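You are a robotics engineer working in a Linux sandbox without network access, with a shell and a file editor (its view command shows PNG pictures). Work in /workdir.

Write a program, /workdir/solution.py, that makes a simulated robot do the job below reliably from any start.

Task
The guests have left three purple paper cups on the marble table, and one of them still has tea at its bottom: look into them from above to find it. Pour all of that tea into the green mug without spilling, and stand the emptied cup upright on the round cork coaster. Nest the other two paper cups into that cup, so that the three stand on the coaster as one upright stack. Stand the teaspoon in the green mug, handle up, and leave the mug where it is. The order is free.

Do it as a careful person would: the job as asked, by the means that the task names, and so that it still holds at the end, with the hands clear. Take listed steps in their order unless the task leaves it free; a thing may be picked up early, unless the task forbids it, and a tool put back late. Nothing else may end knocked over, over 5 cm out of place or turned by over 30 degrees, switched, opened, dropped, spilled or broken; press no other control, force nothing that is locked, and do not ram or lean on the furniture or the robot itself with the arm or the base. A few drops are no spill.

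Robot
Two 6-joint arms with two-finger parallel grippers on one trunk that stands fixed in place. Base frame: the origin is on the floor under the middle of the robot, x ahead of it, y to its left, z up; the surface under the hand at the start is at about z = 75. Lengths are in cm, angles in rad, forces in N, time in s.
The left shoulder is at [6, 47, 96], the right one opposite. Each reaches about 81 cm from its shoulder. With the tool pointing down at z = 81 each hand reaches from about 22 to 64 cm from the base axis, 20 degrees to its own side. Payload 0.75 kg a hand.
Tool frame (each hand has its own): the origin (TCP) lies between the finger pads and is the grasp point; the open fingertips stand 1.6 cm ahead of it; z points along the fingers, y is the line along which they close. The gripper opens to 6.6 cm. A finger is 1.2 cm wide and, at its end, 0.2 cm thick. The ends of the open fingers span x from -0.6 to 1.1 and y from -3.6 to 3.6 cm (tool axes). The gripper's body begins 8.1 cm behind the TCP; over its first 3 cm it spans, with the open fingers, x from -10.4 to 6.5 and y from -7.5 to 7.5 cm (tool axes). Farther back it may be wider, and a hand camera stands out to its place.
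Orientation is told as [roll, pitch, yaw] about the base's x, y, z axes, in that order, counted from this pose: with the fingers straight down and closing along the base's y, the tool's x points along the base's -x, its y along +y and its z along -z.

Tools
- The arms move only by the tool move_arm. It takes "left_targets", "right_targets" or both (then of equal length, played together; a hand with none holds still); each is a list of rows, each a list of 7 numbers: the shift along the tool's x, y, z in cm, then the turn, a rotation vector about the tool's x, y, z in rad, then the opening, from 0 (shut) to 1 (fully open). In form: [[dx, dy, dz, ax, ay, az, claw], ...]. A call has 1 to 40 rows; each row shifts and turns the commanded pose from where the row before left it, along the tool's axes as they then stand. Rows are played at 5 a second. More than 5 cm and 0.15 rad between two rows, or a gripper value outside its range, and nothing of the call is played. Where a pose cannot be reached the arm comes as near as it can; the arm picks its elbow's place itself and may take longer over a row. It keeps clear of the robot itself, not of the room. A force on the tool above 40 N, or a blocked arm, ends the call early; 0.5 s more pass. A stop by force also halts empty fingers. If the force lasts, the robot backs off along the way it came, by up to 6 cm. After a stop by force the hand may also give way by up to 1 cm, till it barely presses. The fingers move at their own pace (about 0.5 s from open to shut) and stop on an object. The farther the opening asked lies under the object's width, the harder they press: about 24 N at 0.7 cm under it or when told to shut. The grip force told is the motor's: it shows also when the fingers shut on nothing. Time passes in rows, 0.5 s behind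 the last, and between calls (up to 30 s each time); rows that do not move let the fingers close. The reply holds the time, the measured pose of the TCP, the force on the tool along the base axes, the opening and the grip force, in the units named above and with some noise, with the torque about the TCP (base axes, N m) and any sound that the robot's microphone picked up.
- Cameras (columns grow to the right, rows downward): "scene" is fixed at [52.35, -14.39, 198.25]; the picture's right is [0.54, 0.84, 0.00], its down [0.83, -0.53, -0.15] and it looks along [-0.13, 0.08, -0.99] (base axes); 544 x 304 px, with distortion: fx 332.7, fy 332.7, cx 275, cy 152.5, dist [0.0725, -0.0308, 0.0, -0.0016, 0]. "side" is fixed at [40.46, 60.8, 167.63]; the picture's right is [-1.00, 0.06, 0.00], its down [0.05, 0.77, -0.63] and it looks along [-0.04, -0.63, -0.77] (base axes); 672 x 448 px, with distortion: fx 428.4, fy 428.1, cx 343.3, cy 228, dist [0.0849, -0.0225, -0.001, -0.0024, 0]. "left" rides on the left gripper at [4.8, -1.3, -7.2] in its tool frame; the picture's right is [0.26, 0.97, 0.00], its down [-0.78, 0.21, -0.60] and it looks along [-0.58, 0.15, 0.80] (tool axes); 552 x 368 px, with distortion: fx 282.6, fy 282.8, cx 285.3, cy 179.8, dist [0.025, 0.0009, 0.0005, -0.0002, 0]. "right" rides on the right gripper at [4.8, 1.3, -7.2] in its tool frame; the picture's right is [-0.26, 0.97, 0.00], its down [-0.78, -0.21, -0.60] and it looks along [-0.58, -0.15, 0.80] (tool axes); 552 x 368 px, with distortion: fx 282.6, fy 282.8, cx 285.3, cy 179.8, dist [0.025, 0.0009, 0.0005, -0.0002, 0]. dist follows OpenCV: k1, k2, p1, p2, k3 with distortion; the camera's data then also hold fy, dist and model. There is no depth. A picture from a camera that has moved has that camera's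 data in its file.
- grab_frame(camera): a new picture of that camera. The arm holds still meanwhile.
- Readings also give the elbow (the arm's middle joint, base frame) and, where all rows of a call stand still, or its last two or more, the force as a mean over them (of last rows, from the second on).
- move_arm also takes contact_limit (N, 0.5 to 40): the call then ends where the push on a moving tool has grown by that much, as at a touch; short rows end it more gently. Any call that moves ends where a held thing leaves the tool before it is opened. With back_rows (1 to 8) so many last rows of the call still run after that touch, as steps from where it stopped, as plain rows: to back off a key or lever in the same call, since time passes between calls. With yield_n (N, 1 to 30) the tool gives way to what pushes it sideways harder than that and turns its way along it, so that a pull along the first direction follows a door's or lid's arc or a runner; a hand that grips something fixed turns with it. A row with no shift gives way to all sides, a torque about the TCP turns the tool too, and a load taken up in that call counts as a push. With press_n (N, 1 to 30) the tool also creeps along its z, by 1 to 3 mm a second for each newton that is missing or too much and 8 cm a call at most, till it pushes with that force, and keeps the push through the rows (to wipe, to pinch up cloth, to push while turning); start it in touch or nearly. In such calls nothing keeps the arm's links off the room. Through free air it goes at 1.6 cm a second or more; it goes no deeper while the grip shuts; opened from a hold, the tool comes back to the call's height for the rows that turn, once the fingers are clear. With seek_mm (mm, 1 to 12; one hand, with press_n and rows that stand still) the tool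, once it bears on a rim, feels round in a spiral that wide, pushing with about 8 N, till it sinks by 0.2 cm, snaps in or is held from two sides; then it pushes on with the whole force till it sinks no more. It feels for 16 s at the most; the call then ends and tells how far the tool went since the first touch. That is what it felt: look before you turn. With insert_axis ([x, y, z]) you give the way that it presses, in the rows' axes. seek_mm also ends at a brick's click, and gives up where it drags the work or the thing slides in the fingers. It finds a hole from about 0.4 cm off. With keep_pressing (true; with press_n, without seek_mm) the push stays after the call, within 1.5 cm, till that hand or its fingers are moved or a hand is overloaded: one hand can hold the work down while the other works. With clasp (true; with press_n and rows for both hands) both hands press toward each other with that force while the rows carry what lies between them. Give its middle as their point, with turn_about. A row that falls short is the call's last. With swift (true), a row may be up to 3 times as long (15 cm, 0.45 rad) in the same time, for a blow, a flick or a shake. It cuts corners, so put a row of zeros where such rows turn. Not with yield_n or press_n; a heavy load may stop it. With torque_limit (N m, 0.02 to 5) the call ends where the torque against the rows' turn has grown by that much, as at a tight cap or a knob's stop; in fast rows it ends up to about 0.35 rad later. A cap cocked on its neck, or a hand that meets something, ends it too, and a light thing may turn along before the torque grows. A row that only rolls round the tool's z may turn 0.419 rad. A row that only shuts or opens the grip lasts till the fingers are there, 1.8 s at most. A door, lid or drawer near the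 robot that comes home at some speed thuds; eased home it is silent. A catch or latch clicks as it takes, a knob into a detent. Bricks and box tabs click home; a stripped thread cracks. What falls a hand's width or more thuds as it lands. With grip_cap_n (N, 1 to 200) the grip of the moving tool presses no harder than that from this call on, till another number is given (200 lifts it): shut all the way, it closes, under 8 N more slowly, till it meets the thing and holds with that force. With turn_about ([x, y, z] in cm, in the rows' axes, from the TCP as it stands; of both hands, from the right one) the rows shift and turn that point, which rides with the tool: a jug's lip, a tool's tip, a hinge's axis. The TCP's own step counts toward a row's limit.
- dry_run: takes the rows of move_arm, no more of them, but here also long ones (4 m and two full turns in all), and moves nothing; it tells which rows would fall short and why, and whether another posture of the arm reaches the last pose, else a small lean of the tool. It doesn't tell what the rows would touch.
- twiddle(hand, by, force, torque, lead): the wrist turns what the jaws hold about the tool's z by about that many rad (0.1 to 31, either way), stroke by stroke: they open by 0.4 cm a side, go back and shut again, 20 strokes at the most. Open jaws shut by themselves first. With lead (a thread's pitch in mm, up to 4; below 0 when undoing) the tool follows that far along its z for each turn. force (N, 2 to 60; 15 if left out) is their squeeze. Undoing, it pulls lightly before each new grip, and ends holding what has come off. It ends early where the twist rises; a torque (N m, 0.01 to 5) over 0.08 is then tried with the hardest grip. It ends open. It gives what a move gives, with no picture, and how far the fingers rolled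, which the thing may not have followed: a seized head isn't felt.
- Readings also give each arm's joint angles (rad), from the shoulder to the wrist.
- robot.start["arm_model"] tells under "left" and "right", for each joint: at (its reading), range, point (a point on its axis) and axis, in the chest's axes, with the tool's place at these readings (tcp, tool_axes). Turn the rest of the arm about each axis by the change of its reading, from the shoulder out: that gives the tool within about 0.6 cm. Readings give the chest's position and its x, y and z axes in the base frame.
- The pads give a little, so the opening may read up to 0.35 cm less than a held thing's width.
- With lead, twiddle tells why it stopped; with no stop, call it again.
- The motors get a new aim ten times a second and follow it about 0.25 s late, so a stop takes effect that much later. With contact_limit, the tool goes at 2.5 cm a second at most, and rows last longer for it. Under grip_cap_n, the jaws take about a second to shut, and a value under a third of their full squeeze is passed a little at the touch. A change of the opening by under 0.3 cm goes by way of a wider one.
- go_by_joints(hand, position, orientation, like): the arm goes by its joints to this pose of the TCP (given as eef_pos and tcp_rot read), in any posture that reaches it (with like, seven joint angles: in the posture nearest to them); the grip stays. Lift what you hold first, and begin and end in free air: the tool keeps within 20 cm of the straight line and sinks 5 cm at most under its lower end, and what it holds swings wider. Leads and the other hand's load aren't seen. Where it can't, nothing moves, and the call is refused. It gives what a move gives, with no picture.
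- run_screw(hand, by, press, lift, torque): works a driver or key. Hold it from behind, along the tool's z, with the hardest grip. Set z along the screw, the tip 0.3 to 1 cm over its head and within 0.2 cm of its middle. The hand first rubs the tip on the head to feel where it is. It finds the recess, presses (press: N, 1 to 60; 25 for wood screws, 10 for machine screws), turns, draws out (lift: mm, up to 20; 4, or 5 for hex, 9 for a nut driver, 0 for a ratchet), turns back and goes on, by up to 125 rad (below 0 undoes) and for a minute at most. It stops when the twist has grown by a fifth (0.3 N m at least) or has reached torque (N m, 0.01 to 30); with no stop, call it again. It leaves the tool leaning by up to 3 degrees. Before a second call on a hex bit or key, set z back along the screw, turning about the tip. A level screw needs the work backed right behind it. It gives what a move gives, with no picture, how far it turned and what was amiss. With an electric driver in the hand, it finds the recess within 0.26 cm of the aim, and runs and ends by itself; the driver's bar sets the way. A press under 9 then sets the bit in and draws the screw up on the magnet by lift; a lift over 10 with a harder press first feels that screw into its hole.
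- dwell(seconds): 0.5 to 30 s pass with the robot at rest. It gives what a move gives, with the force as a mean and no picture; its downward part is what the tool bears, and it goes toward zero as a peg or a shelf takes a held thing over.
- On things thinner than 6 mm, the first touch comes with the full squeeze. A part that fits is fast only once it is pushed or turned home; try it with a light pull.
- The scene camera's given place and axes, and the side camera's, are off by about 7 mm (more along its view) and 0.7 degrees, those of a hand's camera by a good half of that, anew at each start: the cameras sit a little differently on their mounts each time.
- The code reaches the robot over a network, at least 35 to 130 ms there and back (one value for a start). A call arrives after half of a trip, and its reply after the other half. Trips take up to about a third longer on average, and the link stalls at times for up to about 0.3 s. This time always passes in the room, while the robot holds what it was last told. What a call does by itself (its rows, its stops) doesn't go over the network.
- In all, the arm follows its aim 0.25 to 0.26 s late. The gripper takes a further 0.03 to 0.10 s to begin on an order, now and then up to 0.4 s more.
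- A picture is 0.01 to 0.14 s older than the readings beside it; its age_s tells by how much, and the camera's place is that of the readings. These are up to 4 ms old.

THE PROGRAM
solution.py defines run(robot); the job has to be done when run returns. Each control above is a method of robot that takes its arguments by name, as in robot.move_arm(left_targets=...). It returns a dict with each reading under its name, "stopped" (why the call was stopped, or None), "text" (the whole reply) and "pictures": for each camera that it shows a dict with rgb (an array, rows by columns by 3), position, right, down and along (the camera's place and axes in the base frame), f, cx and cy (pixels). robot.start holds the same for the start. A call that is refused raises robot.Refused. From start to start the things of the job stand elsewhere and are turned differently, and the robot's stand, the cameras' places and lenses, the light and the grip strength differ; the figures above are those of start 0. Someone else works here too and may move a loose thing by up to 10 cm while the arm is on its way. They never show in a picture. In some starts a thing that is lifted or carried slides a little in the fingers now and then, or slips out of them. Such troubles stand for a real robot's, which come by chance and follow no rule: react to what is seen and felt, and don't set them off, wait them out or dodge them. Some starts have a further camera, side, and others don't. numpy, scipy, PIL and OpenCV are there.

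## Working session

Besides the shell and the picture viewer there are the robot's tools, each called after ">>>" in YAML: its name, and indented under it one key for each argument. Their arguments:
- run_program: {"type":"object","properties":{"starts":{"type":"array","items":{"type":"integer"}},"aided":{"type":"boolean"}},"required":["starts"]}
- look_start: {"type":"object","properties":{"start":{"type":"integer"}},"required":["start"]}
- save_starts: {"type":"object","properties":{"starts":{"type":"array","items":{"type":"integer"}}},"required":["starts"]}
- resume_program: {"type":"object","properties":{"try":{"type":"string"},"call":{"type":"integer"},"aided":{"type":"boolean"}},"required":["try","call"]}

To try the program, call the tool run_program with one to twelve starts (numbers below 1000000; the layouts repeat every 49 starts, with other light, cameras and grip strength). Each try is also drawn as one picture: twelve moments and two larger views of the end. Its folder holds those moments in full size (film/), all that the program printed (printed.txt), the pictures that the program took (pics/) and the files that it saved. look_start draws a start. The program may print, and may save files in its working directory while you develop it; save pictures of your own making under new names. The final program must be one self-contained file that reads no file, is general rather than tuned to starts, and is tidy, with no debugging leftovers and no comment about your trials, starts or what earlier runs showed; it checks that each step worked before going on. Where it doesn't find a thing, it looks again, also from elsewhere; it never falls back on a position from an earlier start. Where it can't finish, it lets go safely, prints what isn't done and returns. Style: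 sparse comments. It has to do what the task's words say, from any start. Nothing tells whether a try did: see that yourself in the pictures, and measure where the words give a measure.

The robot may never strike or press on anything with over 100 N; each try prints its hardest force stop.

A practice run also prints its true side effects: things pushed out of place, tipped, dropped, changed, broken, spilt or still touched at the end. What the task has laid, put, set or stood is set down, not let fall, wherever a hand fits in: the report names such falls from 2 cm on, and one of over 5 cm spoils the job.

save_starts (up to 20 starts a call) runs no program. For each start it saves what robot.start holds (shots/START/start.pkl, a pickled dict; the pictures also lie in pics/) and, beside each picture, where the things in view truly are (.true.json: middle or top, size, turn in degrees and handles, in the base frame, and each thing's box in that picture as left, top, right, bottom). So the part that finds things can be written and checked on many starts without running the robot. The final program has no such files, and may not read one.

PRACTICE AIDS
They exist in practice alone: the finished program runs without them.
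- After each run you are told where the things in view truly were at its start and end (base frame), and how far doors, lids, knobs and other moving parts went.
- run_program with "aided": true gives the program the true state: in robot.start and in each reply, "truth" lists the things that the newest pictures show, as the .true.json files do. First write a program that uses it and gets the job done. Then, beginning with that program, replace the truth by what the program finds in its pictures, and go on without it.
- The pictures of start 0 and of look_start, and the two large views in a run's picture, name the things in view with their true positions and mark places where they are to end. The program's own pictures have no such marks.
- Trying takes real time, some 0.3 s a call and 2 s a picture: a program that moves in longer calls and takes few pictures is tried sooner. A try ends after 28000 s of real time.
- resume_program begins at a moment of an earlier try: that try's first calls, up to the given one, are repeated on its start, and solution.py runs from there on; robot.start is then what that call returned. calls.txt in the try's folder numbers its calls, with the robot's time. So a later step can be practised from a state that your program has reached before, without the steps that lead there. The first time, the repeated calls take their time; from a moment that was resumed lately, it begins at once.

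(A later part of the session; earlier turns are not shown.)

```bash
cd /workdir && cat src/6_scene.py src/7_cups.py
```

```text
# ---------------------------------------------------------------- looking round

SWEEP = grid([35, 55], [-48, -24, 0, 24, 48], [TABLE])
MOVED_BY_OTHERS = 11.0


class Thing:
    """A round thing that stands upright; a stack of cups is known by its top one. None means not known."""

    def __init__(self, survey, kind):
        self.survey, self.kind = survey, kind
        self.has_tea, self.has_spoon = None, False
        self.count, self.stacked = 1, 0.0
        self.wet_side = np.zeros(3)  # in the base's axes; in a cup's own while it is held
        self.stands_at(np.r_[WORK_AREA.mean(0), TABLE])

    def stands_at(self, foot, doubt=8.0, height_doubt=0.04):
        self.mark = self.survey.add_mark(foot + RINGS[self.kind].height * UP, doubt, height_doubt)

    @property
    def ring(self):
        return self.survey.values[self.mark]

    @property
    def foot(self):
        return self.ring - RINGS[self.kind].height * UP

    @property
    def body(self):
        radius = RINGS[self.kind].radius + 0.4
        return np.vstack([self.ring + circle(radius, 0.2), self.foot + circle(3.1 if self.kind == "cup" else radius, 0)])

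    @property
    def points(self):
        """Points on a cup's wall, in its own axes."""
        return np.vstack([circle(cup_radius(z) + 0.2 * (z == CUP_HEIGHT), z - self.stacked * (z < CUP_HEIGHT), 10)
                          for z in np.linspace(0, CUP_HEIGHT, 7)])

    @property
    def obstacles(self):
        xy, top = self.ring[:2], self.ring[Z] + 0.2
        spoon = [] if self.has_spoon is False else [Obstacle(xy, 5.5, top + 5)]
        return {"cup": [Obstacle(xy, 4.7, top)], "coaster": [],
                "mug": [Obstacle(xy, MUG_RADIUS, top), Obstacle(xy, MUG_HANDLE_REACH, top - 1.0), *spoon]}[self.kind]


class Scene:
    """The robot, and what it knows of the things on the table."""

    def __init__(self, robot):
        self.robot, self.readings = robot, dict(robot.start)
        self.survey = Survey(robot.start)
        self.arms = [Arm(robot, self.readings, self.survey, hand) for hand in SIDE]
        self.fixed_cameras = [camera for camera in robot.start["pictures"] if camera not in SIDE]
        self.mug, self.coaster = Thing(self.survey, "mug"), Thing(self.survey, "coaster")
        self.things, self.lost = [], [Thing(self.survey, "cup") for _ in range(3)] + [self.mug, self.coaster]
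        self.places_on_table, self.doubtful_places = [], []
        self.postures_seen_from = {hand: [] for hand in SIDE}

    @property
    def cups(self):
        return [thing for thing in self.things if thing.kind == "cup"]

    def other(self, arm):
        return self.arms[1 - self.arms.index(arm)]

    def arms_by_distance(self, point):
        return sorted(self.arms, key=lambda arm: length(point - shoulder(arm.hand)))

    def planner(self, arm, opening, load=None, ignoring=()):
        obstacles = [obstacle for thing in self.things if thing not in ignoring for obstacle in thing.obstacles]
        return Planner(arm.hand, load, opening, self.other(arm), obstacles)

    def travel(self, arm, joints, opening, speed=18.0):
        planner = self.planner(arm, max(opening, arm.opening), arm.load)
        arm.follow(planner.free_path(arm.joints, joints), speed, speed / 30, opening)

    def free_places(self, room, ignoring=None):
        """Places with this much room round them, between those where things have stood."""
        corners = self.survey.values[np.array(self.places_on_table)][:, :2]
        places = grid(*(np.arange(*limits, 2.0) for limits in WORK_AREA.T), [TABLE])
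        obstacles = [Obstacle(thing.foot, MUG_HANDLE_REACH if thing.kind == "mug" else 5.5, np.inf)
                     for thing in self.things if thing is not ignoring]
        return places[(Delaunay(corners).find_simplex(places[:, :2]) >= 0) & (gap(places, obstacles) > room)]

    def aim_camera(self, arm, eyes, target):
        """Postures that show a target above the fingers from these places, and their costs."""
        along = unit(target - eyes)
        poses = at(eyes) @ turn(Z, np.arctan2(along[:, Y], along[:, X])) @ turn(Y, np.arccos(along[:, Z]))
        poses = poses[:, None] @ turn(Z, around(18)) @ turn(X, -0.24) @ inverse(self.survey.mounts[arm.hand])
        postures = joints_for(arm.hand, poses.reshape(-1, 4, 4))
        return postures, self.planner(arm, FULL_OPENING).cost(postures[:, None], need=3.0)

    def park(self, arm, watching=None):
        """Draw a hand, if it is empty, back beside its shoulder, with its camera on a point."""
        target = np.r_[WORK_AREA.mean(0), TABLE] if watching is None else watching
        postures, cost = self.aim_camera(arm, shoulder(arm.hand) + grid([20, 24], [-6 * SIDE[arm.hand]], [24]), target)
        posture = postures[np.argmin(cost + 0.3 * length(postures - [0, -0.4, 1.6, 0, 1.5, 0]))]
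        if arm.load is None and length(posture - arm.joints) > 0.15:
            self.travel(arm, posture, FULL_OPENING)

    def look(self, camera):
        view = View(camera, self.robot.grab_frame(camera=camera)["pictures"][camera])
        self.survey.correct(view)
        for arm in self.arms:
            if arm.hand == camera:
                for shape, side in product(FINGER_SHAPES, (1, -1)):
                    view.block(apply(arm.pose, (shape + [0, arm.opening / 2, 0]) * [1, side, 1]))
            else:
                view.block_balls(*arm_balls(arm.hand, arm.joints, arm.opening))
        return view

    def look_at(self, arm, target, distances, tilts):
        """A hand camera's view of a point from a posture unlike the earlier ones; None if there is none."""
        distance, tilt, heading = grid(distances, tilts, around(12)).T
        eyes = target + distance[:, None] * vector(np.sin(tilt) * np.cos(heading), np.sin(tilt) * np.sin(heading),
                                                   np.cos(tilt))
        postures, cost = self.aim_camera(arm, eyes, target)
        if arm.load is not None or not np.isfinite(cost).any():
            return None
        earlier = self.postures_seen_from[arm.hand]
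        cost += 0.25 * length(postures - arm.joints)
        if earlier:
            novelty = length((postures[:, None] - np.array(earlier)) * [1, 1, 1, 1, 1.5, 0.5]).min(1)
            cost -= 1.2 * np.minimum(novelty, 1.3)
        earlier.append(postures[np.argmin(cost)])
        self.travel(arm, earlier[-1], FULL_OPENING)
        return self.look(arm.hand)

    def unhidden(self, view, thing):
        """The view with all blocked that may hide the thing's ring."""
        reach = length((thing.ring - view.eye)[:2])
        return view.without([apply(arm.pose, arm.load) for arm in self.arms if arm.load is not None]
                            + [other.body for other in self.things if other.ring[Z] > thing.ring[Z] + 0.5
                               and length((other.ring - view.eye)[:2]) < reach + 4])

    def move(self, thing, place):
        """Note that a thing stands near a new place, on the table or, if it is a cup, perhaps on the coaster."""
        on_coaster = thing.kind == "cup" and self.coaster in self.things and length((place - self.coaster.foot)[:2]) < 8
        thing.stands_at(np.r_[place[:2], TABLE + thing.stacked + COASTER_HEIGHT * on_coaster], 8.0, 0.04 + 0.4 * on_coaster)

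    def sight(self, view, thing, leeway=0.0):
        """Whether the view shows the thing, which may have moved by the leeway; None if its place is hidden."""
        ring = RINGS[thing.kind]
        clear = self.unhidden(view, thing)
        missed = False if clear.shows(thing.ring + circle(ring.radius + ring.bead, 0, 24)).mean() > 0.5 else None
        doubt = np.sqrt(np.linalg.eigvalsh(self.survey.forecast(view, thing.mark)[1])[-1])
        rise = min(2 * doubt, 4.0) if view.camera in SIDE else 0.0
        others = [other.foot for other in self.things if other is not thing and "coaster" not in (other.kind, thing.kind)]
        fits = find_ring(clear, thing.kind, thing.foot, min(1 + 4 * doubt, 9) + leeway, rise, others)
        if not fits:
            return missed
        moved = self.survey.surprise(view, thing.kind, fits[0], thing.mark) > 5
        faint = fits[0].support < 1.02 - 0.25 * fits[0].seen
        if (moved and not leeway) or (faint and (moved or doubt > 1.2)):
            return missed
        if moved:
            self.move(thing, origin(fits[0].pose))
        self.survey.add_sighting(view, thing.kind, fits[0], thing.mark)
        return True

    def track(self, thing, views):
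        """Sight a thing about where it was or, if no view shows it there, farther off."""
        good_views, missed = [], None
        for view in views:
            seen = self.sight(view, thing, 0.5)
            if seen:
                return True
            if view.camera in self.fixed_cameras or length(thing.ring - view.eye) < 60:
                good_views.append(view)
                missed = missed if seen is None else False
        return any(self.sight(view, thing, MOVED_BY_OTHERS) for view in good_views) or missed

    def sight_all(self, view):
        things = sorted(self.things, key=lambda thing: length(view.project(thing.ring) - view.centre))
        return [self.sight(view, thing) for thing in things]

    def discover(self, view):
        """Find the lost things, as far as the view shows them."""
        self.sight_all(view)
        for kind in RINGS:
            lost = [thing for thing in self.lost if thing.kind == kind]
            taken = [thing.foot for thing in self.things if (thing.kind == "coaster") == (kind == "coaster")]
            if kind == "cup" and view.camera in self.fixed_cameras:
                taken += self.doubtful_places
            fits = find_ring(view, kind, np.r_[WORK_AREA.mean(0), TABLE], 80, 0, taken, len(lost)) if lost else []
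            for fit in (fit for fit in fits if fit.support > 0.85 and fit.seen > 0.6):
                thing = lost.pop(np.argmin([length(thing.foot - origin(fit.pose)) for thing in lost]))
                self.lost.remove(thing)
                self.things.append(thing)
                self.move(thing, origin(fit.pose))
                self.places_on_table.append(thing.mark)
                self.survey.add_sighting(copy(view), kind, fit, thing.mark)

    def find_lost(self):
        for camera in self.fixed_cameras:
            self.discover(self.look(camera))
        for target in SWEEP:
            arm = self.arms_by_distance(target)[0]
            view = self.look_at(arm, target, [40, 45], [0.2, 0.4, 0.6]) if self.lost else None
            if view:
                self.park(arm)
                self.discover(view)
        if self.lost:
            raise Setback("not found standing: " + ", ".join(thing.kind for thing in self.lost))

    def calibrate(self, arm):
        """Look at the things within reach from unlike postures; most must show where they are expected."""
        near = sorted(self.things, key=lambda thing: length(thing.ring - shoulder(arm.hand)))
        near = near[:max(2, sum(length(thing.ring - shoulder(arm.hand)) < 62 for thing in near))]
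        seen = []
        for i in range(5):
            target = (near[i % len(near)].ring + near[(i + 1) % len(near)].ring) / 2
            view = self.look_at(arm, target, [28, 36, 44], [0.3, 0.6, 0.9])
            if view:
                seen += self.sight_all(view)
        if seen.count(True) < 6 + seen.count(False):
            self.survey.forget(arm.hand)
            raise Setback(f"the {arm.hand} hand's camera does not agree with the others")

    def refresh(self):
        """Follow the things that have been moved; gives those that are not found where they should show."""
        look = cache(self.look)
        return [thing for thing in sorted(self.things, key=lambda thing: thing is self.coaster)
                if not self.covered(thing) and self.track(thing, map(look, [*self.fixed_cameras, *SIDE])) is False]

    def covered(self, thing):
        return thing is self.coaster and any(length((cup.foot - thing.foot)[:2]) < 5 for cup in self.cups)

    def lose(self, thing):
        self.things.remove(thing)
        self.lost.append(thing)

    def look_again(self):
        for thing in self.refresh():
            self.lose(thing)

    def confirm(self, thing, arm):
        """Find a thing anew while an arm keeps still; tells how far it lies from where it was believed to be."""
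        before, helper = thing.foot, self.other(arm)
        seen = self.track(thing, map(self.look, [arm.hand, *self.fixed_cameras, helper.hand]))
        for _ in range(2):
            if seen is False:
                view = self.look_at(helper, thing.ring, [28, 38, 48, 58], [0.4, 0.7, 1.0])
                seen = bool(view and self.track(thing, [view]))
                self.park(helper, thing.ring)
        if seen is False:
            raise Setback(f"the {thing.kind} is no longer where it was")
        return length(thing.foot - before)

    def inspect(self, thing):
        """Look into a vessel from above, to place it exactly and to see if it holds tea; gives the view."""
        for arm in 2 * self.arms_by_distance(thing.ring):
            view = self.look_at(arm, thing.ring, [18, 22, 26], [0.05, 0.15, 0.25])
            if not view:
                continue
            seen = self.track(thing, [view])
            if seen:
                self.sight_all(view)
            self.park(arm)
            has_tea = shows_tea(view, thing.kind, thing.foot) if seen else None
            if has_tea is not None:
                thing.has_tea = has_tea
                return view
            self.confirm(thing, arm)
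        raise Setback(f"no view into the {thing.kind}")


# ---------------------------------------------------------------- handling cups

Goal = namedtuple("Goal", "thing routes penalty")
CUP_OPENING, PINCHED_PAPER, CARRY_HEIGHT = 4.0, 0.03, 2.8
CUP_LEANS, FAR_LEANS = (0.0, 0.2, 0.4, 0.55), (0.7, 0.85)
# Tilt of the cup in degrees, how far its lip then is short of the mug's middle and above the mug's rim,
# and how fast it tilts to get there.
POUR = np.array([[50, 1.8, 5.1, 0.2], [58, 1.2, 4.0, 0.1], [66, 1.0, 3.1, 0.05], [73, 1.0, 2.6, 0.04],
                 [80, 0.9, 2.2, 0.04], [88, 0.7, 2.2, 0.05], [101, 0.5, 2.3, 0.1]])


def pouring_into(mug):
    """Cup poses about the mug, shaped (route, step), for all headings and for several places on the cup's rim."""
    heading, lip = grid(around(24), span(1.0, 0.45)).T
    tilt, back, height, _ = POUR.T
    poses = shift(-back, 0, MUG_HEIGHT + height) @ turn(Y, np.radians(tilt)) @ shift(-RINGS["cup"].radius, 0, -CUP_HEIGHT)
    return Goal(mug, turn(Z, heading)[:, None] @ poses @ turn(Z, lip)[:, None], 0.8 * lip ** 2)


def lowering_onto(thing, *heights):
    return Goal(thing, turn(Z, around(24))[:, None] @ shift(0, 0, heights), 0.0)


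def standing_on(thing, height):
    """The middle step is where the hand rises to after letting go."""
    return lowering_onto(thing, height + CARRY_HEIGHT, height + 5.5, height)


def spread_over(goal, places, arm):
    """The goal with its routes at all these places; those to which an arm has to stretch cost more."""
    stretch = np.maximum(length((places - shoulder(arm.hand))[:, :2]) - 55, 0)
    routes = at(places - goal.thing.foot)[:, None, None] @ goal.routes
    return Goal(goal.thing, routes.reshape(-1, *goal.routes.shape[1:]), np.repeat(stretch / 3, len(goal.routes)))


class CupHandler:
    """Pinches cups by their wall, one at a time, carries them and sets them down."""

    def __init__(self, scene):
        self.scene = scene
        self.cup = self.arm = self.grip = None
        self.way_back = []

    @property
    def pose(self):
        return self.arm.pose @ self.grip

    def route_costs(self, arm, cup, grip, goal):
        """The first posture and the cost of each of a goal's routes."""
        postures = joints_for(arm.hand, at(goal.thing.foot) @ goal.routes @ inverse(grip))
        ignoring = [cup] + [goal.thing] * (goal.thing.kind == "cup")
        cost = self.scene.planner(arm, 0.0, apply(grip, cup.points), ignoring).cost(postures)
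        return postures[:, 0], cost + goal.penalty + 1.5 * np.abs(np.diff(postures[..., 3], axis=1)).max(1)

    def plan_carry(self, arm, cup, grip, start, goal):
        """One of the goal's routes and a path to its beginning, or None."""
        postures, cost = self.route_costs(arm, cup, grip, goal)
        planner = self.scene.planner(arm, 0.0, apply(grip, cup.points), [cup])
        for route in goal.routes[cheapest(cost + 0.3 * length(postures - joints_for(arm.hand, start)), 3)]:
            path = planner.steady_path(start, at(goal.thing.foot) @ route[0] @ inverse(grip))
            if path is not None:
                return route, path
        return None

    def plan_grasp(self, cup, goal):
        """The arm, grip and tool pose that suit both the cup's place and its goal, or None."""
        grasps, costs = [], []
        pouring = goal.thing is self.scene.mug
        for arm, lean in product(self.scene.arms, CUP_LEANS if pouring or cup.stacked else CUP_LEANS + FAR_LEANS):
            grip = cup_grip(arm.hand, lean, cup.stacked + (1.3 if cup.has_tea and lean in CUP_LEANS else 0.5))
            poses = at(cup.foot) @ turn(Z, around(24)) @ inverse(grip)
            postures = joints_for(arm.hand, np.stack([raised(poses, 4.5), poses], 1))
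            cost = self.scene.planner(arm, CUP_OPENING, ignoring=[cup]).cost(postures)
            cost += 2.5 * lean ** 2 + 1.5 * (lean in FAR_LEANS)
            if np.isfinite(cost).any():
                next_postures, next_cost = self.route_costs(arm, cup, grip, goal)
                costs += list(cost + (next_cost + 0.3 * length(postures[:, 1:] - next_postures)).min(1))
                grasps += [(arm, grip, pose) for pose in poses]
        for arm, grip, pose in (grasps[i] for i in cheapest(np.array(costs), 8)):
            if self.plan_carry(arm, cup, grip, raised(pose, CARRY_HEIGHT), goal):
                return arm, grip, pose
        return None

    def see_cup(self):
        """The cup's pose in the fingers; as it was, if they feel the cup though the picture does not show it."""
        lowest = find_held_cup(self.scene.look(self.arm.hand), self.arm.pose, self.grip @ shift(0, 0, -self.cup.stacked))
        if lowest is None and self.arm.opening < PINCHED_PAPER:
            raise Setback("the cup is not in the fingers")
        return self.grip if lowest is None else lowest @ shift(0, 0, self.cup.stacked)

    def check_grip(self):
        grip = self.see_cup()
        if apart(grip, self.grip, self.cup.points) < 0.9:
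            grip = midway(grip, self.grip)
        self.grip, self.arm.load = grip, apply(grip, self.cup.points)

    def pick(self, cup, goal):
        """Pinch a cup and lift it; False if no arm can take it from there to its goal."""
        scene = self.scene
        for _ in range(5):
            plan = self.plan_grasp(cup, goal)
            if plan is None:
                return False
            arm, grip, pose = plan
            from_cup, hover = at(-cup.foot) @ pose, cup.ring[Z] + 3.8 - pose[Z, 3]
            scene.park(scene.other(arm), goal.thing.ring)
            scene.travel(arm, joints_for(arm.hand, raised(pose, hover)), CUP_OPENING)
            arm.settle(raised(pose, hover), 0.4)
            if scene.confirm(cup, arm) > 1.0:
                continue
            pose = at(cup.foot) @ from_cup
            arm.move_straight(pose, 4)
            arm.settle(pose)
            if scene.confirm(cup, arm) < 0.5:
                break
            arm.move_straight(raised(pose, hover), 4)
        else:
            raise Setback("the cup does not stay where it is seen")
        arm.shut()
        scene.things.remove(cup)
        self.cup, self.arm, self.grip, arm.load = cup, arm, grip, apply(grip, cup.points)
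        cup.wet_side = self.pose[:3, :3].T @ cup.wet_side
        arm.move_straight(raised(pose, CARRY_HEIGHT), 3)
        arm.settle(raised(pose, CARRY_HEIGHT), 0.6)
        self.check_grip()
        if self.pose[Z, 3] < cup.foot[Z] + 0.8:
            self.set_down(at(cup.foot) @ turn(Z, heading_of(self.pose)))
            raise Setback("the cup slides out of the fingers")
        return True

    def bring(self, goal):
        """Carry the cup to the beginning of one of a goal's routes and give that route; None if out of reach."""
        for _ in range(5):
            self.scene.refresh()
            plan = self.plan_carry(self.arm, self.cup, self.grip, self.arm.pose, goal)
            if plan is None:
                return None
            route, path = plan
            self.way_back = []
            self.arm.follow(path, 10.0, 0.3 if self.cup.has_tea else 0.45)
            self.check_grip()
            if goal.thing is self.cup or self.scene.confirm(goal.thing, self.arm) < 0.7:
                return route
        raise Setback(f"the {goal.thing.kind} does not stay where it is seen")

    def aside(self, cup, arm):
        """The goal of standing a cup on a free place of the table, where an arm reaches it with ease."""
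        return spread_over(standing_on(cup, cup.stacked), self.scene.free_places(4.0, cup), arm)

    def fetch(self, cup, goal):
        """Bring a cup to a goal, passing it from arm to arm by way of the table if need be."""
        taker = self.scene.arms_by_distance(goal.thing.foot)[0]
        for _ in range(3):
            if self.cup or self.pick(cup, goal):
                route = self.bring(goal)
                if route is not None:
                    return route
            elif not self.pick(cup, self.aside(cup, taker)):
                raise Setback("a cup is out of reach")
            self.put_aside(taker)
        raise Setback(f"no arm can take the cup to the {goal.thing.kind}")

    def move_to(self, pose, speed=4.0, spin=0.4, within=0.2, corrections=6):
        pose = pose @ inverse(self.grip)
        self.way_back.insert(0, self.arm.joints)
        self.arm.move_straight(pose, speed, spin)
        self.arm.settle(pose, within, origin(self.grip), corrections)

    def back_off(self):
        way, self.way_back = self.way_back, []
        if way:
            self.arm.follow(np.array(way), 6.0, 0.3)

    def release(self, whereabouts):
        """Let go and rise; the cup joins the scene's known things or its lost ones."""
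        rim = self.pose[Z, 3] + CUP_HEIGHT
        self.cup.wet_side = self.pose[:3, :3] @ self.cup.wet_side
        whereabouts.append(self.cup)
        self.cup, self.arm.load, self.way_back = None, None, []
        self.arm.open(3.2)
        self.arm.rise(rim + 4.5 - self.arm.pose[Z, 3])

    def set_down(self, pose):
        cup = self.cup
        self.move_to(raised(pose, 1.0), within=0.3)
        self.check_grip()
        self.move_to(raised(pose, -0.1), 1.5, within=0.35, corrections=1)
        cup.stands_at(origin(pose), 0.5, 0.1)
        self.release(self.scene.things)
        self.scene.confirm(cup, self.arm)
        self.scene.park(self.arm)

    def put_aside(self, taker):
        route = self.bring(self.aside(self.cup, taker))
        if route is None:
            raise Setback("no free place for the cup is within reach")
        self.set_down(at(self.cup.foot) @ route[-1])

    def recover(self):
        """Go back the way the cup came; it is lost if it does not show in the fingers at any of three heights."""
        self.back_off()
        for height in (max(TABLE + self.cup.stacked + CARRY_HEIGHT - self.pose[Z, 3], 0.5), 2.5, 2.5):
            self.arm.rise(height)
            with suppress(Setback):
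                return self.check_grip()
        self.release(self.scene.lost)
```

```bash
cd /workdir && cat src/8_spoon.py src/9_job.py; cat dev/t_r3.py; cat dev/fake.py; cat dev/rv.py
```

```text
# ---------------------------------------------------------------- handling the spoon

def spoon_grip(lean, flip):
    """The spoon's pose in the tool's axes when the fingertips, on the table, hold its handle."""
    tips = shift(-2.5, 0, 0.6 * abs(np.sin(lean))) @ turn(Y, -lean) @ turn(Z, flip) @ turn(X, np.pi)
    return inverse(tips @ shift(0, 0, -FINGERTIP))


SPOON_GRIPS = [spoon_grip(lean, flip) for lean, flip in product((-0.45, -0.3, -0.15, 0.1, 0.25, 0.4, 0.55), (0, np.pi))]
SPOON_OPENING = 3.6


def standing_in(mug):
    """Spoon poses about the mug, shaped (route, step), that lower it bowl first."""
    heading, slant = grid(around(24), [-0.22, 0.0, 0.2]).T
    poses = turn(Z, heading) @ shift(-5 * slant, 0, 1.5) @ turn(Y, np.pi / 2 + slant) @ shift(-SPOON_END, 0, -0.8)
    return Goal(mug, shift(0, 0, [11, 5, 0]) @ poses[:, None], 0.0)


class SpoonHandler:
    """Finds the spoon, takes it by its handle and stands it in the mug."""

    def __init__(self, scene):
        self.scene = scene
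        self.arm = self.grip = self.found = None

    def finder(self, view, near=None):
        bodies = (thing.body + margin for thing in self.scene.things for margin in circle(1.5, 0, 4))
        return SpoonFinder(view.without(bodies), near)

    def find_near(self, place):
        """The spoon's pose if enough close views agree on it, else None."""
        scene, agreeing = self.scene, []
        for _ in range(5):
            arm = scene.arms_by_distance(place)[0]
            scene.park(scene.other(arm), scene.mug.ring)
            view = scene.look_at(arm, place, [24, 28, 33], [0.1, 0.3])
            if view is None:
                return None
            finder = self.finder(view, place)
            spoon = finder.spoons()[0]
            if spoon.score < 0.24:
                return None
            spoon = spoon._replace(pose=finder.fitted(spoon.pose, 2.0).pose)
            agreeing = [other for other in agreeing if apart(spoon.pose, other.pose, SPOON_POINTS) < 1.5] + [spoon]
            if len(agreeing) > 1 and sum(spoon.score - 0.1 for spoon in agreeing) > 0.5:
                return midway(spoon.pose, agreeing[-2].pose)
            place = origin(spoon.pose)
        return None

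    def find(self):
        """Look closely at the likeliest places, then at the whole table."""
        scene = self.scene
        for arm in scene.arms:
            scene.park(arm, scene.mug.ring)
        guesses = [spoon for camera in scene.fixed_cameras for spoon in self.finder(scene.look(camera)).spoons()[:3]]
        for place in [origin(spoon.pose) for spoon in sorted(guesses, key=lambda spoon: -spoon.score)] + list(SWEEP):
            pose = self.find_near(place)
            if pose is not None:
                return pose
        scene.mug.has_spoon = None
        raise Setback("the teaspoon is not found")

    def aside(self, arm):
        """The goal of laying the spoon where it was or on a free place, best so that an arm can take it on to the mug."""
        mug = self.scene.mug
        goal = spread_over(lowering_onto(mug, 5.0, 0.5), np.vstack([self.scene.free_places(7.0), origin(self.found)]), arm)
        onward = [self.grasp_costs(arm, grip, at(mug.foot) @ goal.routes[:, -1], need=1.5) for grip in SPOON_GRIPS
                  if np.isfinite(self.route_costs(arm, grip, standing_in(mug))[1]).any()]
        return goal._replace(penalty=goal.penalty + np.min(onward, 0, initial=20))

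    def grasp_costs(self, arm, grips, spoons, need=0.5):
        postures = joints_for(arm.hand, raised((spoons @ inverse(grips))[:, None], [6, need]))
        return self.scene.planner(arm, SPOON_OPENING).cost(postures, need)

    def route_costs(self, arm, grip, goal):
        """The first posture and the cost of each of a goal's routes."""
        postures = joints_for(arm.hand, at(goal.thing.foot) @ goal.routes @ inverse(grip))
        return postures[:, 0], self.scene.planner(arm, SPOON_OPENING).cost(postures, need=0.5) + goal.penalty

    def plan_grasp(self, spoon, goal):
        """The arm and grip that suit both the spoon's place and its goal, or None."""
        grasps = list(product(self.scene.arms, SPOON_GRIPS))
        costs = [self.grasp_costs(arm, grip[None], spoon)[0] + grip[Z, X] ** 2
                 + self.route_costs(arm, grip, goal)[1].min(initial=np.inf) for arm, grip in grasps]
        return next((grasps[i] for i in cheapest(np.array(costs))), None)

    def handle_seen(self, arm, spoon):
        """The spoon's pose, made good by a look between the fingers."""
        view = self.scene.look(arm.hand)
        found = SpoonFinder(view, origin(spoon), 12).fitted(spoon, 0.6)
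        if found.score < 1 + 4 * view.shows(apply(found.pose, SPOON_POINTS)).mean():
            raise Setback("the teaspoon is no longer where it was")
        return found.pose

    def check_grip(self):
        if not 0.3 < self.arm.opening < 1.3:
            raise Setback("the teaspoon's handle is not in the fingers")

    def pick(self, *goals):
        """Take the spoon with a grip that suits the first goal that can be reached."""
        scene, spoon = self.scene, self.found
        scene.refresh()
        plan = next(filter(None, (self.plan_grasp(spoon, goal) for goal in goals)), None)
        if plan is None:
            raise Setback("the teaspoon is out of reach")
        arm, grip = plan
        scene.park(scene.other(arm), scene.mug.ring)
        scene.travel(arm, joints_for(arm.hand, raised(spoon @ inverse(grip), 6)), SPOON_OPENING)
        for height in (2.5, 1.0):
            pose = raised(spoon @ inverse(grip), height)
            arm.move_straight(pose, 4)
            arm.settle(pose, 0.25)
            spoon = self.handle_seen(arm, spoon)
        arm.feel_down((spoon @ inverse(grip))[Z, 3])
        arm.shut()
        self.arm, self.grip, arm.load = arm, grip, apply(grip, SPOON_POINTS)
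        self.check_grip()
        arm.rise(3.0)
        self.check_grip()

    def bring(self, goal):
        """Carry the spoon to the beginning of one of a goal's routes and give that route; None if out of reach."""
        scene, arm = self.scene, self.arm
        for _ in range(5):
            scene.refresh()
            postures, cost = self.route_costs(arm, self.grip, goal)
            if not np.isfinite(cost).any():
                return None
            best = np.argmin(cost + 0.3 * length(postures - arm.joints))
            scene.travel(arm, postures[best], 0.0, speed=12)
            self.check_grip()
            if scene.confirm(goal.thing, arm) < 0.7:
                return at(goal.thing.foot) @ goal.routes[best]
        raise Setback(f"the {goal.thing.kind} does not stay where it is seen")

    def put(self, goal):
        """Take the spoon to a goal and let go of it; False if out of reach."""
        arm, route = self.arm, self.bring(goal)
        if route is None:
            return False
        for pose in route @ inverse(self.grip):
            arm.move_straight(pose, 4)
            arm.settle(pose, 0.3, origin(self.grip @ shift(SPOON_END, 0, 0)))
        self.release()
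        arm.move_straight(raised(arm.pose @ shift(0, 0, -4), 2), 3)
        arm.rise(4.0)
        return True

    def release(self):
        arm, self.arm = self.arm, None
        arm.load = self.scene.mug.has_spoon = None
        arm.open(SPOON_OPENING)

    def stand_in_mug(self):
        """Stand the spoon in the mug, or pass it on by way of the table."""
        goal, taker = standing_in(self.scene.mug), self.scene.arms_by_distance(self.scene.mug.foot)[0]
        if self.arm is None:
            self.found = self.find()
            self.pick(goal, self.aside(taker))
        if not (self.put(goal) or self.put(self.aside(taker))):
            raise Setback("no place for the teaspoon is within reach")

    def recover(self):
        try:
            self.check_grip()
            self.arm.rise(11.0)
        except Setback:
            self.release()


# ---------------------------------------------------------------- the job

MOST_STEPS, MOST_SETBACKS, ON_COASTER = 45, 8, 1.9


class Job:
    def __init__(self, robot):
        self.scene = Scene(robot)
        self.cups, self.spoon = CupHandler(self.scene), SpoonHandler(self.scene)
        self.uncalibrated = list(self.scene.arms)
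        self.tea_cup = None

    def calibrate(self):
        self.scene.calibrate(self.uncalibrated[0])
        self.scene.park(self.uncalibrated.pop(0))

    def find_tea(self):
        """Look into each cup; one that the close look does not bear out is searched for anew."""
        for cup in self.scene.cups:
            try:
                self.scene.inspect(cup)
            except Setback:
                self.scene.lose(cup)
                self.scene.doubtful_places.append(cup.foot)
                raise
        with_tea = [cup for cup in self.scene.cups if cup.has_tea]
        if len(with_tea) != 1:
            raise Setback(f"{len(with_tea)} cups seem to hold tea")
        self.tea_cup = with_tea[0]

    def pour(self):
        scene, cups, mug = self.scene, self.cups, self.scene.mug
        route = cups.fetch(self.tea_cup, pouring_into(mug))
        for step, spin in enumerate(POUR[:, 3]):
            cups.move_to(at(mug.foot) @ route[step], 4.0, spin, 0.7 if step else 0.35)
            cups.check_grip()
            if step == 1 and scene.confirm(mug, cups.arm) > 1.0:
                raise Setback("the mug has been moved")
        scene.readings.update(scene.robot.dwell(seconds=4))
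        self.tea_cup.has_tea, self.tea_cup.wet_side = None, unit(cups.pose[Z, :3] * [-1, -1, 0])
        cups.back_off()

    def stand_on_coaster(self):
        cup, coaster = self.tea_cup, self.scene.coaster
        route = self.cups.fetch(cup, standing_on(coaster, cup.stacked + COASTER_HEIGHT))
        self.cups.set_down(at(coaster.foot) @ route[-1])
        self.scene.look_again()

    def on_coaster(self):
        cup, coaster, things = self.tea_cup, self.scene.coaster, self.scene.things
        return cup in things and coaster in things and length((cup.foot - coaster.foot)[:2]) < ON_COASTER

    def check_pour(self):
        self.scene.inspect(self.scene.mug)
        self.scene.inspect(self.tea_cup)

    def nest_one(self):
        """The cup's foot slides down the wet side, to wipe off drops that would jam between the walls."""
        scene, cups, stack = self.scene, self.cups, self.tea_cup
        cup = cups.cup or min((cup for cup in scene.cups if cup is not stack), key=lambda cup: length(cup.foot - stack.foot))
        route = cups.fetch(cup, lowering_onto(stack, CUP_HEIGHT + 2, CUP_HEIGHT + 1, 14, 10, 6, 2.5))
        cups.move_to(at(stack.foot) @ route[1])
        cups.check_grip()
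        if scene.confirm(stack, cups.arm) > 0.7:
            raise Setback("the stack has been moved")
        for pose in route[2:-1]:
            cups.move_to(at(stack.foot + stack.wet_side * CUP_TAPER * (pose[Z, 3] - NESTED_HEIGHT)) @ pose)
        fingertips = apply(inverse(cups.grip), grid([-0.6, 1.1], [0], [FINGERTIP]))
        height = max(CUP_HEIGHT - fingertips[:, Z].min() + 0.75, 2.2)
        cups.move_to(at(stack.foot + height * UP) @ turn(Z, heading_of(route[0])), 2.0, within=0.3, corrections=2)
        cups.release(scene.lost)

    def find_lost(self):
        """A missing cup is in the stack if that has grown; else it is searched for like the other things."""
        scene, stack = self.scene, self.tea_cup
        cups = [thing for thing in scene.lost if thing.kind == "cup"]
        if cups and stack in scene.things:
            base = TABLE + COASTER_HEIGHT * self.on_coaster()
            stack.stands_at(np.r_[stack.foot[:2], base + stack.stacked + 1.0], 1.5, 1.5)
            scene.inspect(stack)
            if stack.foot[Z] - base > stack.stacked + 0.7:
                stack.count, stack.stacked, stack.wet_side = stack.count + 1, stack.foot[Z] - base, cups[-1].wet_side
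                scene.lost.remove(cups[-1])
        if scene.lost:
            scene.find_lost()

    def next_cup_step(self):
        cup, held = self.tea_cup, self.cups.cup
        if self.scene.lost:
            return self.find_lost
        if self.uncalibrated:
            return self.calibrate
        if cup is None:
            return self.find_tea
        if cup.has_tea:
            return self.pour
        if held in (cup, None) and not self.on_coaster():
            return self.stand_on_coaster
        if cup.has_tea is None:
            return self.check_pour
        return self.nest_one if cup.count < 3 else None

    def check_mug(self):
        """Look for the spoon in the tea, if need be from several sides, as a reflection may hide it."""
        scene, mug = self.scene, self.scene.mug
        mug.has_spoon = any(shows_handle_in_tea(scene.inspect(mug), mug.foot) and mug.has_tea for _ in range(3))

    def next_spoon_step(self):
        mug = self.scene.mug
        if mug.has_spoon or mug.has_tea is False:
            return None
        if mug in self.scene.lost:
            return self.find_lost
        return self.check_mug if None in (mug.has_tea, mug.has_spoon) else self.spoon.stand_in_mug

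    def take_stock(self):
        """Get the arms clear, see what they still hold and look at the table anew."""
        if self.cups.cup:
            self.cups.recover()
        if self.spoon.arm:
            self.spoon.recover()
        for arm in self.scene.arms:
            if arm.load is None and arm.pose[Z, 3] < TABLE + 22:
                arm.open(max(arm.opening, 3.2))
                arm.rise(6.0)
            self.scene.park(arm)
        if self.scene.things:
            self.scene.look_again()

    def let_go(self):
        with suppress(Setback):
            self.take_stock()
        with suppress(Setback):
            if self.cups.cup:
                self.cups.put_aside(self.cups.arm)
            if self.spoon.arm:
                self.spoon.put(self.spoon.aside(self.spoon.arm))
            self.take_stock()

    def work_through(self, next_step, step=None):
        """Take step after step till none is left; after too many setbacks, put down what is held."""
        setbacks = 0
        for _ in range(MOST_STEPS):
            step = step or next_step()
            if step is None:
                return
            try:
                step()
                step = None
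            except Setback as setback:
                print("Setback:", setback)
                step, setbacks = self.take_stock, setbacks + 1
                if setbacks > MOST_SETBACKS:
                    break
        self.let_go()

    def not_done(self):
        cup, mug = self.tea_cup, self.scene.mug
        parts = {"pouring the tea into the mug": cup and cup.has_tea is False and mug.has_tea,
                 "standing the emptied cup on the coaster": self.on_coaster(),
                 "nesting the other two cups": cup and cup.count == 3 and cup.stacked < 2 * NESTED_HEIGHT + 2.2,
                 "standing the teaspoon in the mug": mug.has_spoon}
        return [part for part, done in parts.items() if not done]


def run(robot):
    job = Job(robot)
    job.work_through(job.next_cup_step, job.take_stock)
    job.work_through(job.next_spoon_step)
    if not job.not_done():
        job.work_through(job.next_cup_step, job.take_stock)
    print("Not done: " + "; ".join(job.not_done()) if job.not_done() else "All done.")
import sys,os; sys.path.insert(0,'dev')
from replay import *
from multiprocessing import Pool
def one(run):
    o=[run[5:]]
    try:
        for kw in ({},dict(gain=1.35),dict(gain=0.7),dict(cast=(1.1,1,.9)),dict(cast=(.9,1,1.1))):
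            sc,r=replay(run,**kw); o.append('%d/%d %d/%d'%(*r['left'],*r['right']))
            if not kw: e=[np.degrees(sc.survey.values[sc.survey.joint_error[h]])[:6].round(1).tolist() for h in SIDE]
    except Exception as x: return run+' '+repr(x)
    return ' | '.join(o)+' '+str(e).replace(',','')
if __name__=='__main__':
    runs=[r for a in sys.argv[1:] for r in sorted(glob.glob(a)) if os.path.exists(r+'/views.pkl')]
    for l in Pool(2).imap(one,runs): print(l)
import sys,pickle,json,glob,types,time,traceback; sys.path.insert(0,'/workdir')
import numpy as np
S=types.ModuleType('S'); exec(compile(''.join(open(f).read() for f in sorted(glob.glob('/workdir/src/[0-9]*.py'))),'/workdir/solution.py','exec'),S.__dict__)
globals().update({k:v for k,v in S.__dict__.items() if not k.startswith('__')})
def layout(i):
    L={'cup':[]}; seen=set()
    for f in glob.glob(f'/workdir/shots/{i}/pics/*.true.json'):
        j=json.load(open(f)); j=j['things'] if isinstance(j,dict) else j
        for t in j:
            if 'centre' not in t: continue
            c=np.array(t['centre'],float); key=(t['name'],tuple(c))
            if key in seen: continue
            seen.add(key); a=np.radians(t['yaw']); c[2]=75
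            if t['name']=='used paper cup': L['cup'].append(c)
            elif t['name']=='mug': L['mug']=c-1.87*np.array([np.cos(a),np.sin(a),0])
            elif t['name']=='coaster': L['coaster']=c
            elif t['name']=='teaspoon': L['spoon']=at(c)@turn(Z,a)
    L.setdefault('coaster',np.array([30,40,75.])); L['cup'].sort(key=lambda c:length(c-L['mug']))
    return L
def jiggle(L,seed):
    rng=np.random.default_rng(seed); P=L['cup']+[L['mug'],L['coaster'],L['spoon'][:3,3]]
    L['spoon'][:3,:3]=turn(Z,rng.uniform(0,7))[:3,:3]
    for p in P:
        for _ in range(50):
            a=rng.uniform(0,7); q=p+rng.uniform(3,10)*np.array([np.cos(a),np.sin(a),0])
            if q[0]>26 and min(length((q-o)[:2]) for o in P if o is not p)>12.5 and 23<min(length((q-shoulder(h))[:2]) for h in SIDE)<66: p[:]=q; break
class Fake:
    class Refused(Exception): pass
    def __init__(s,i):
        s.start=pickle.load(open(f'/workdir/shots/{i}/start.pkl','rb')); s.r={k:v for k,v in s.start.items() if k!='pictures'}
        s.cmd={h:read_pose(s.r,h) for h in SIDE}; s.t=0; s.n=0; s.qs=[]
    def move_arm(s,**kw):
        s.n+=1
        for h in SIDE:
            rows=kw.get(h+'_targets')
            if rows is None: continue
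            assert len(rows)<=40
            for r in np.array(rows):
                assert length(r[:3])<=5 and length(r[3:6])<=0.15,r
                s.cmd[h]=s.cmd[h]@nudge(r[:6]); s.t+=0.2; s.qs.append(joints_for(h,s.cmd[h]))
            s.t+=0.6
            s.r[h+'_eef_pos']=origin(s.cmd[h]); s.r[h+'_tcp_rot']=Rotation.from_matrix((s.cmd[h]@turn(Y,np.pi))[:3,:3]).as_euler('xyz')
            s.r[h+'_opening']=max(r[6]*6.6,0.5); s.r[h+'_gripper_force']=25
        s.r['stopped']=None; s.r['text']=''; s.r['time']=s.t
        return dict(s.r)
    def dwell(s,seconds): s.t+=seconds; return dict(s.r)
def stub(L):
    def find(s):
        for t,p in zip(list(s.lost),L['cup']+[L['mug'],L['coaster']]): t.stands_at(p); s.things.append(t); s.lost.remove(t)
        s.places_on_table=[t.mark for t in s.things]
    Scene.find_lost=find; Scene.look=lambda s,c:types.SimpleNamespace(camera=c); Scene.sight_all=lambda s,v:None
    def sight(s,v,t,*k):
        if s.survey.doubt[t.mark[2]]>1: t.stands_at(t.foot+0.6*UP)
        return True
    Scene.sight=sight
    Scene.confirm=lambda s,*a,**k:0.0; SpoonHandler.finder=lambda s,*a,**k:types.SimpleNamespace(spoons=lambda:[Spoon(L['spoon'],1)],fitted=lambda p,a:Spoon(p,1)); SpoonHandler.handle_seen=lambda s,a,p:p
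    def rel(s):
        P=s.arm.pose@s.grip; L['in']=P[2,3]>78; L['spoon']=at(np.r_[P[:2,3],75])@turn(Z,heading_of(P)); PL.append('sp:'+s.arm.hand[0]+'%.0f'%(10*np.arcsin(s.grip[2,0]))); _rel(s)
    SpoonHandler.release=rel; S.shows_handle_in_tea=lambda *a:bool(L.get('in',False))
    n=[0]
    def tea(v,k,foot):
        if k=='mug': return True
        if length(foot-L['cup'][0])<1 and not n[0]: n[0]=1; return True
        return False
    S.shows_tea=tea; CupHandler.see_cup=lambda j:j.grip; Arm.settle=lambda *a,**k:None; S.JOINT_FRICTION[:]=0
    Arm.feel_down=lambda a,h:a.move_straight(raised(a.pose,-1)); S.print=lambda *a:OUT.append(' '.join(map(str,a)))
_rel=SpoonHandler.release; OUT=[]
PL=[]
_pg=CupHandler.plan_grasp
def pg(s,cup,goal):
    r=_pg(s,cup,goal); PL.append(goal.thing.kind[:2]+':'+(r[0].hand[0]+'%.0f'%(10*abs(np.arcsin(r[1][0,2]))) if r else '-')); return r
CupHandler.plan_grasp=pg
if __name__=='__main__':
    for i in map(int,sys.argv[1:]):
        L=layout(i%100); PL.clear(); i<100 or jiggle(L,i); stub(L); r=Fake(i%100); t=time.time()
        try: OUT.clear(); run(r); res='|'.join(dict.fromkeys(OUT))
        except Setback as e: res=str(e)+' '+' '.join(x.name for x in traceback.extract_tb(e.__traceback__)[2:])
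        print(i,res,' '.join(PL),'sim %.0f calls %d cpu %.0f'%(r.t,r.n,time.time()-t),L['cup'][0][:2],L['mug'][:2].round())
import sys,pickle,glob; sys.path.insert(0,'/workdir')
import solution as S, numpy as np, cv2
from solution import *
def load(run):
    out=[]
    for d in pickle.load(open(run+'/views.pkl','rb')):
        out.append(d)
    return out
def mk(d):
    v=View.__new__(View); v.__dict__.update(d)
    v.rgb=cv2.imdecode(d['rgb'],1).astype(np.float32); v.blocked=cv2.imdecode(d['blocked'],0); v.channels={}
    return v
def img(v,gain=1.0,mask=True):
    im=np.clip(v.rgb*gain,0,255).astype(np.uint8)[...,::-1].copy()
    if mask:
        cs,_=cv2.findContours(v.blocked,cv2.RETR_LIST,cv2.CHAIN_APPROX_SIMPLE); cv2.drawContours(im,cs,-1,(255,128,0),1)
    return im
def dots(im,v,pts,col,r=1,s=1):
    for p in v.project(pts).reshape(-1,2):
        if abs(p).max()<5000: cv2.circle(im,(int(round((p[0]+.5)*s-.5)),int(round((p[1]+.5)*s-.5))),r,col,-1)
def label(im,t,y=14): cv2.putText(im,t,(3,y),0,0.45,(0,0,0),3); cv2.putText(im,t,(3,y),0,0.45,(0,255,255),1)
def sheet(ims,cols,name,scale=1):
    h=max(i.shape[0] for i in ims); w=max(i.shape[1] for i in ims); rows=-(-len(ims)//cols)
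    o=np.zeros((rows*h,cols*w,3),np.uint8)
    for k,i in enumerate(ims): o[k//cols*h:k//cols*h+i.shape[0],k%cols*w:k%cols*w+i.shape[1]]=i
    cv2.imwrite(name,cv2.resize(o,None,fx=scale,fy=scale,interpolation=cv2.INTER_AREA))
if __name__=='__main__':
    run=sys.argv[1]; ns=[int(x) for x in sys.argv[3:]]; ims=[]
    for d in load(run):
        if d['n'] in ns:
            v=mk(d); im=img(v,1.3)
            for k,f,b in d['things']: dots(im,v,f+circle(RINGS[k].radius+RINGS[k].bead,RINGS[k].height,24),(0,255,0))
            label(im,'%d %s %s'%(d['n'],d['camera'],d['why'][-2:])); ims.append(im)
    sheet(ims,min(3,len(ims)),sys.argv[2])
```

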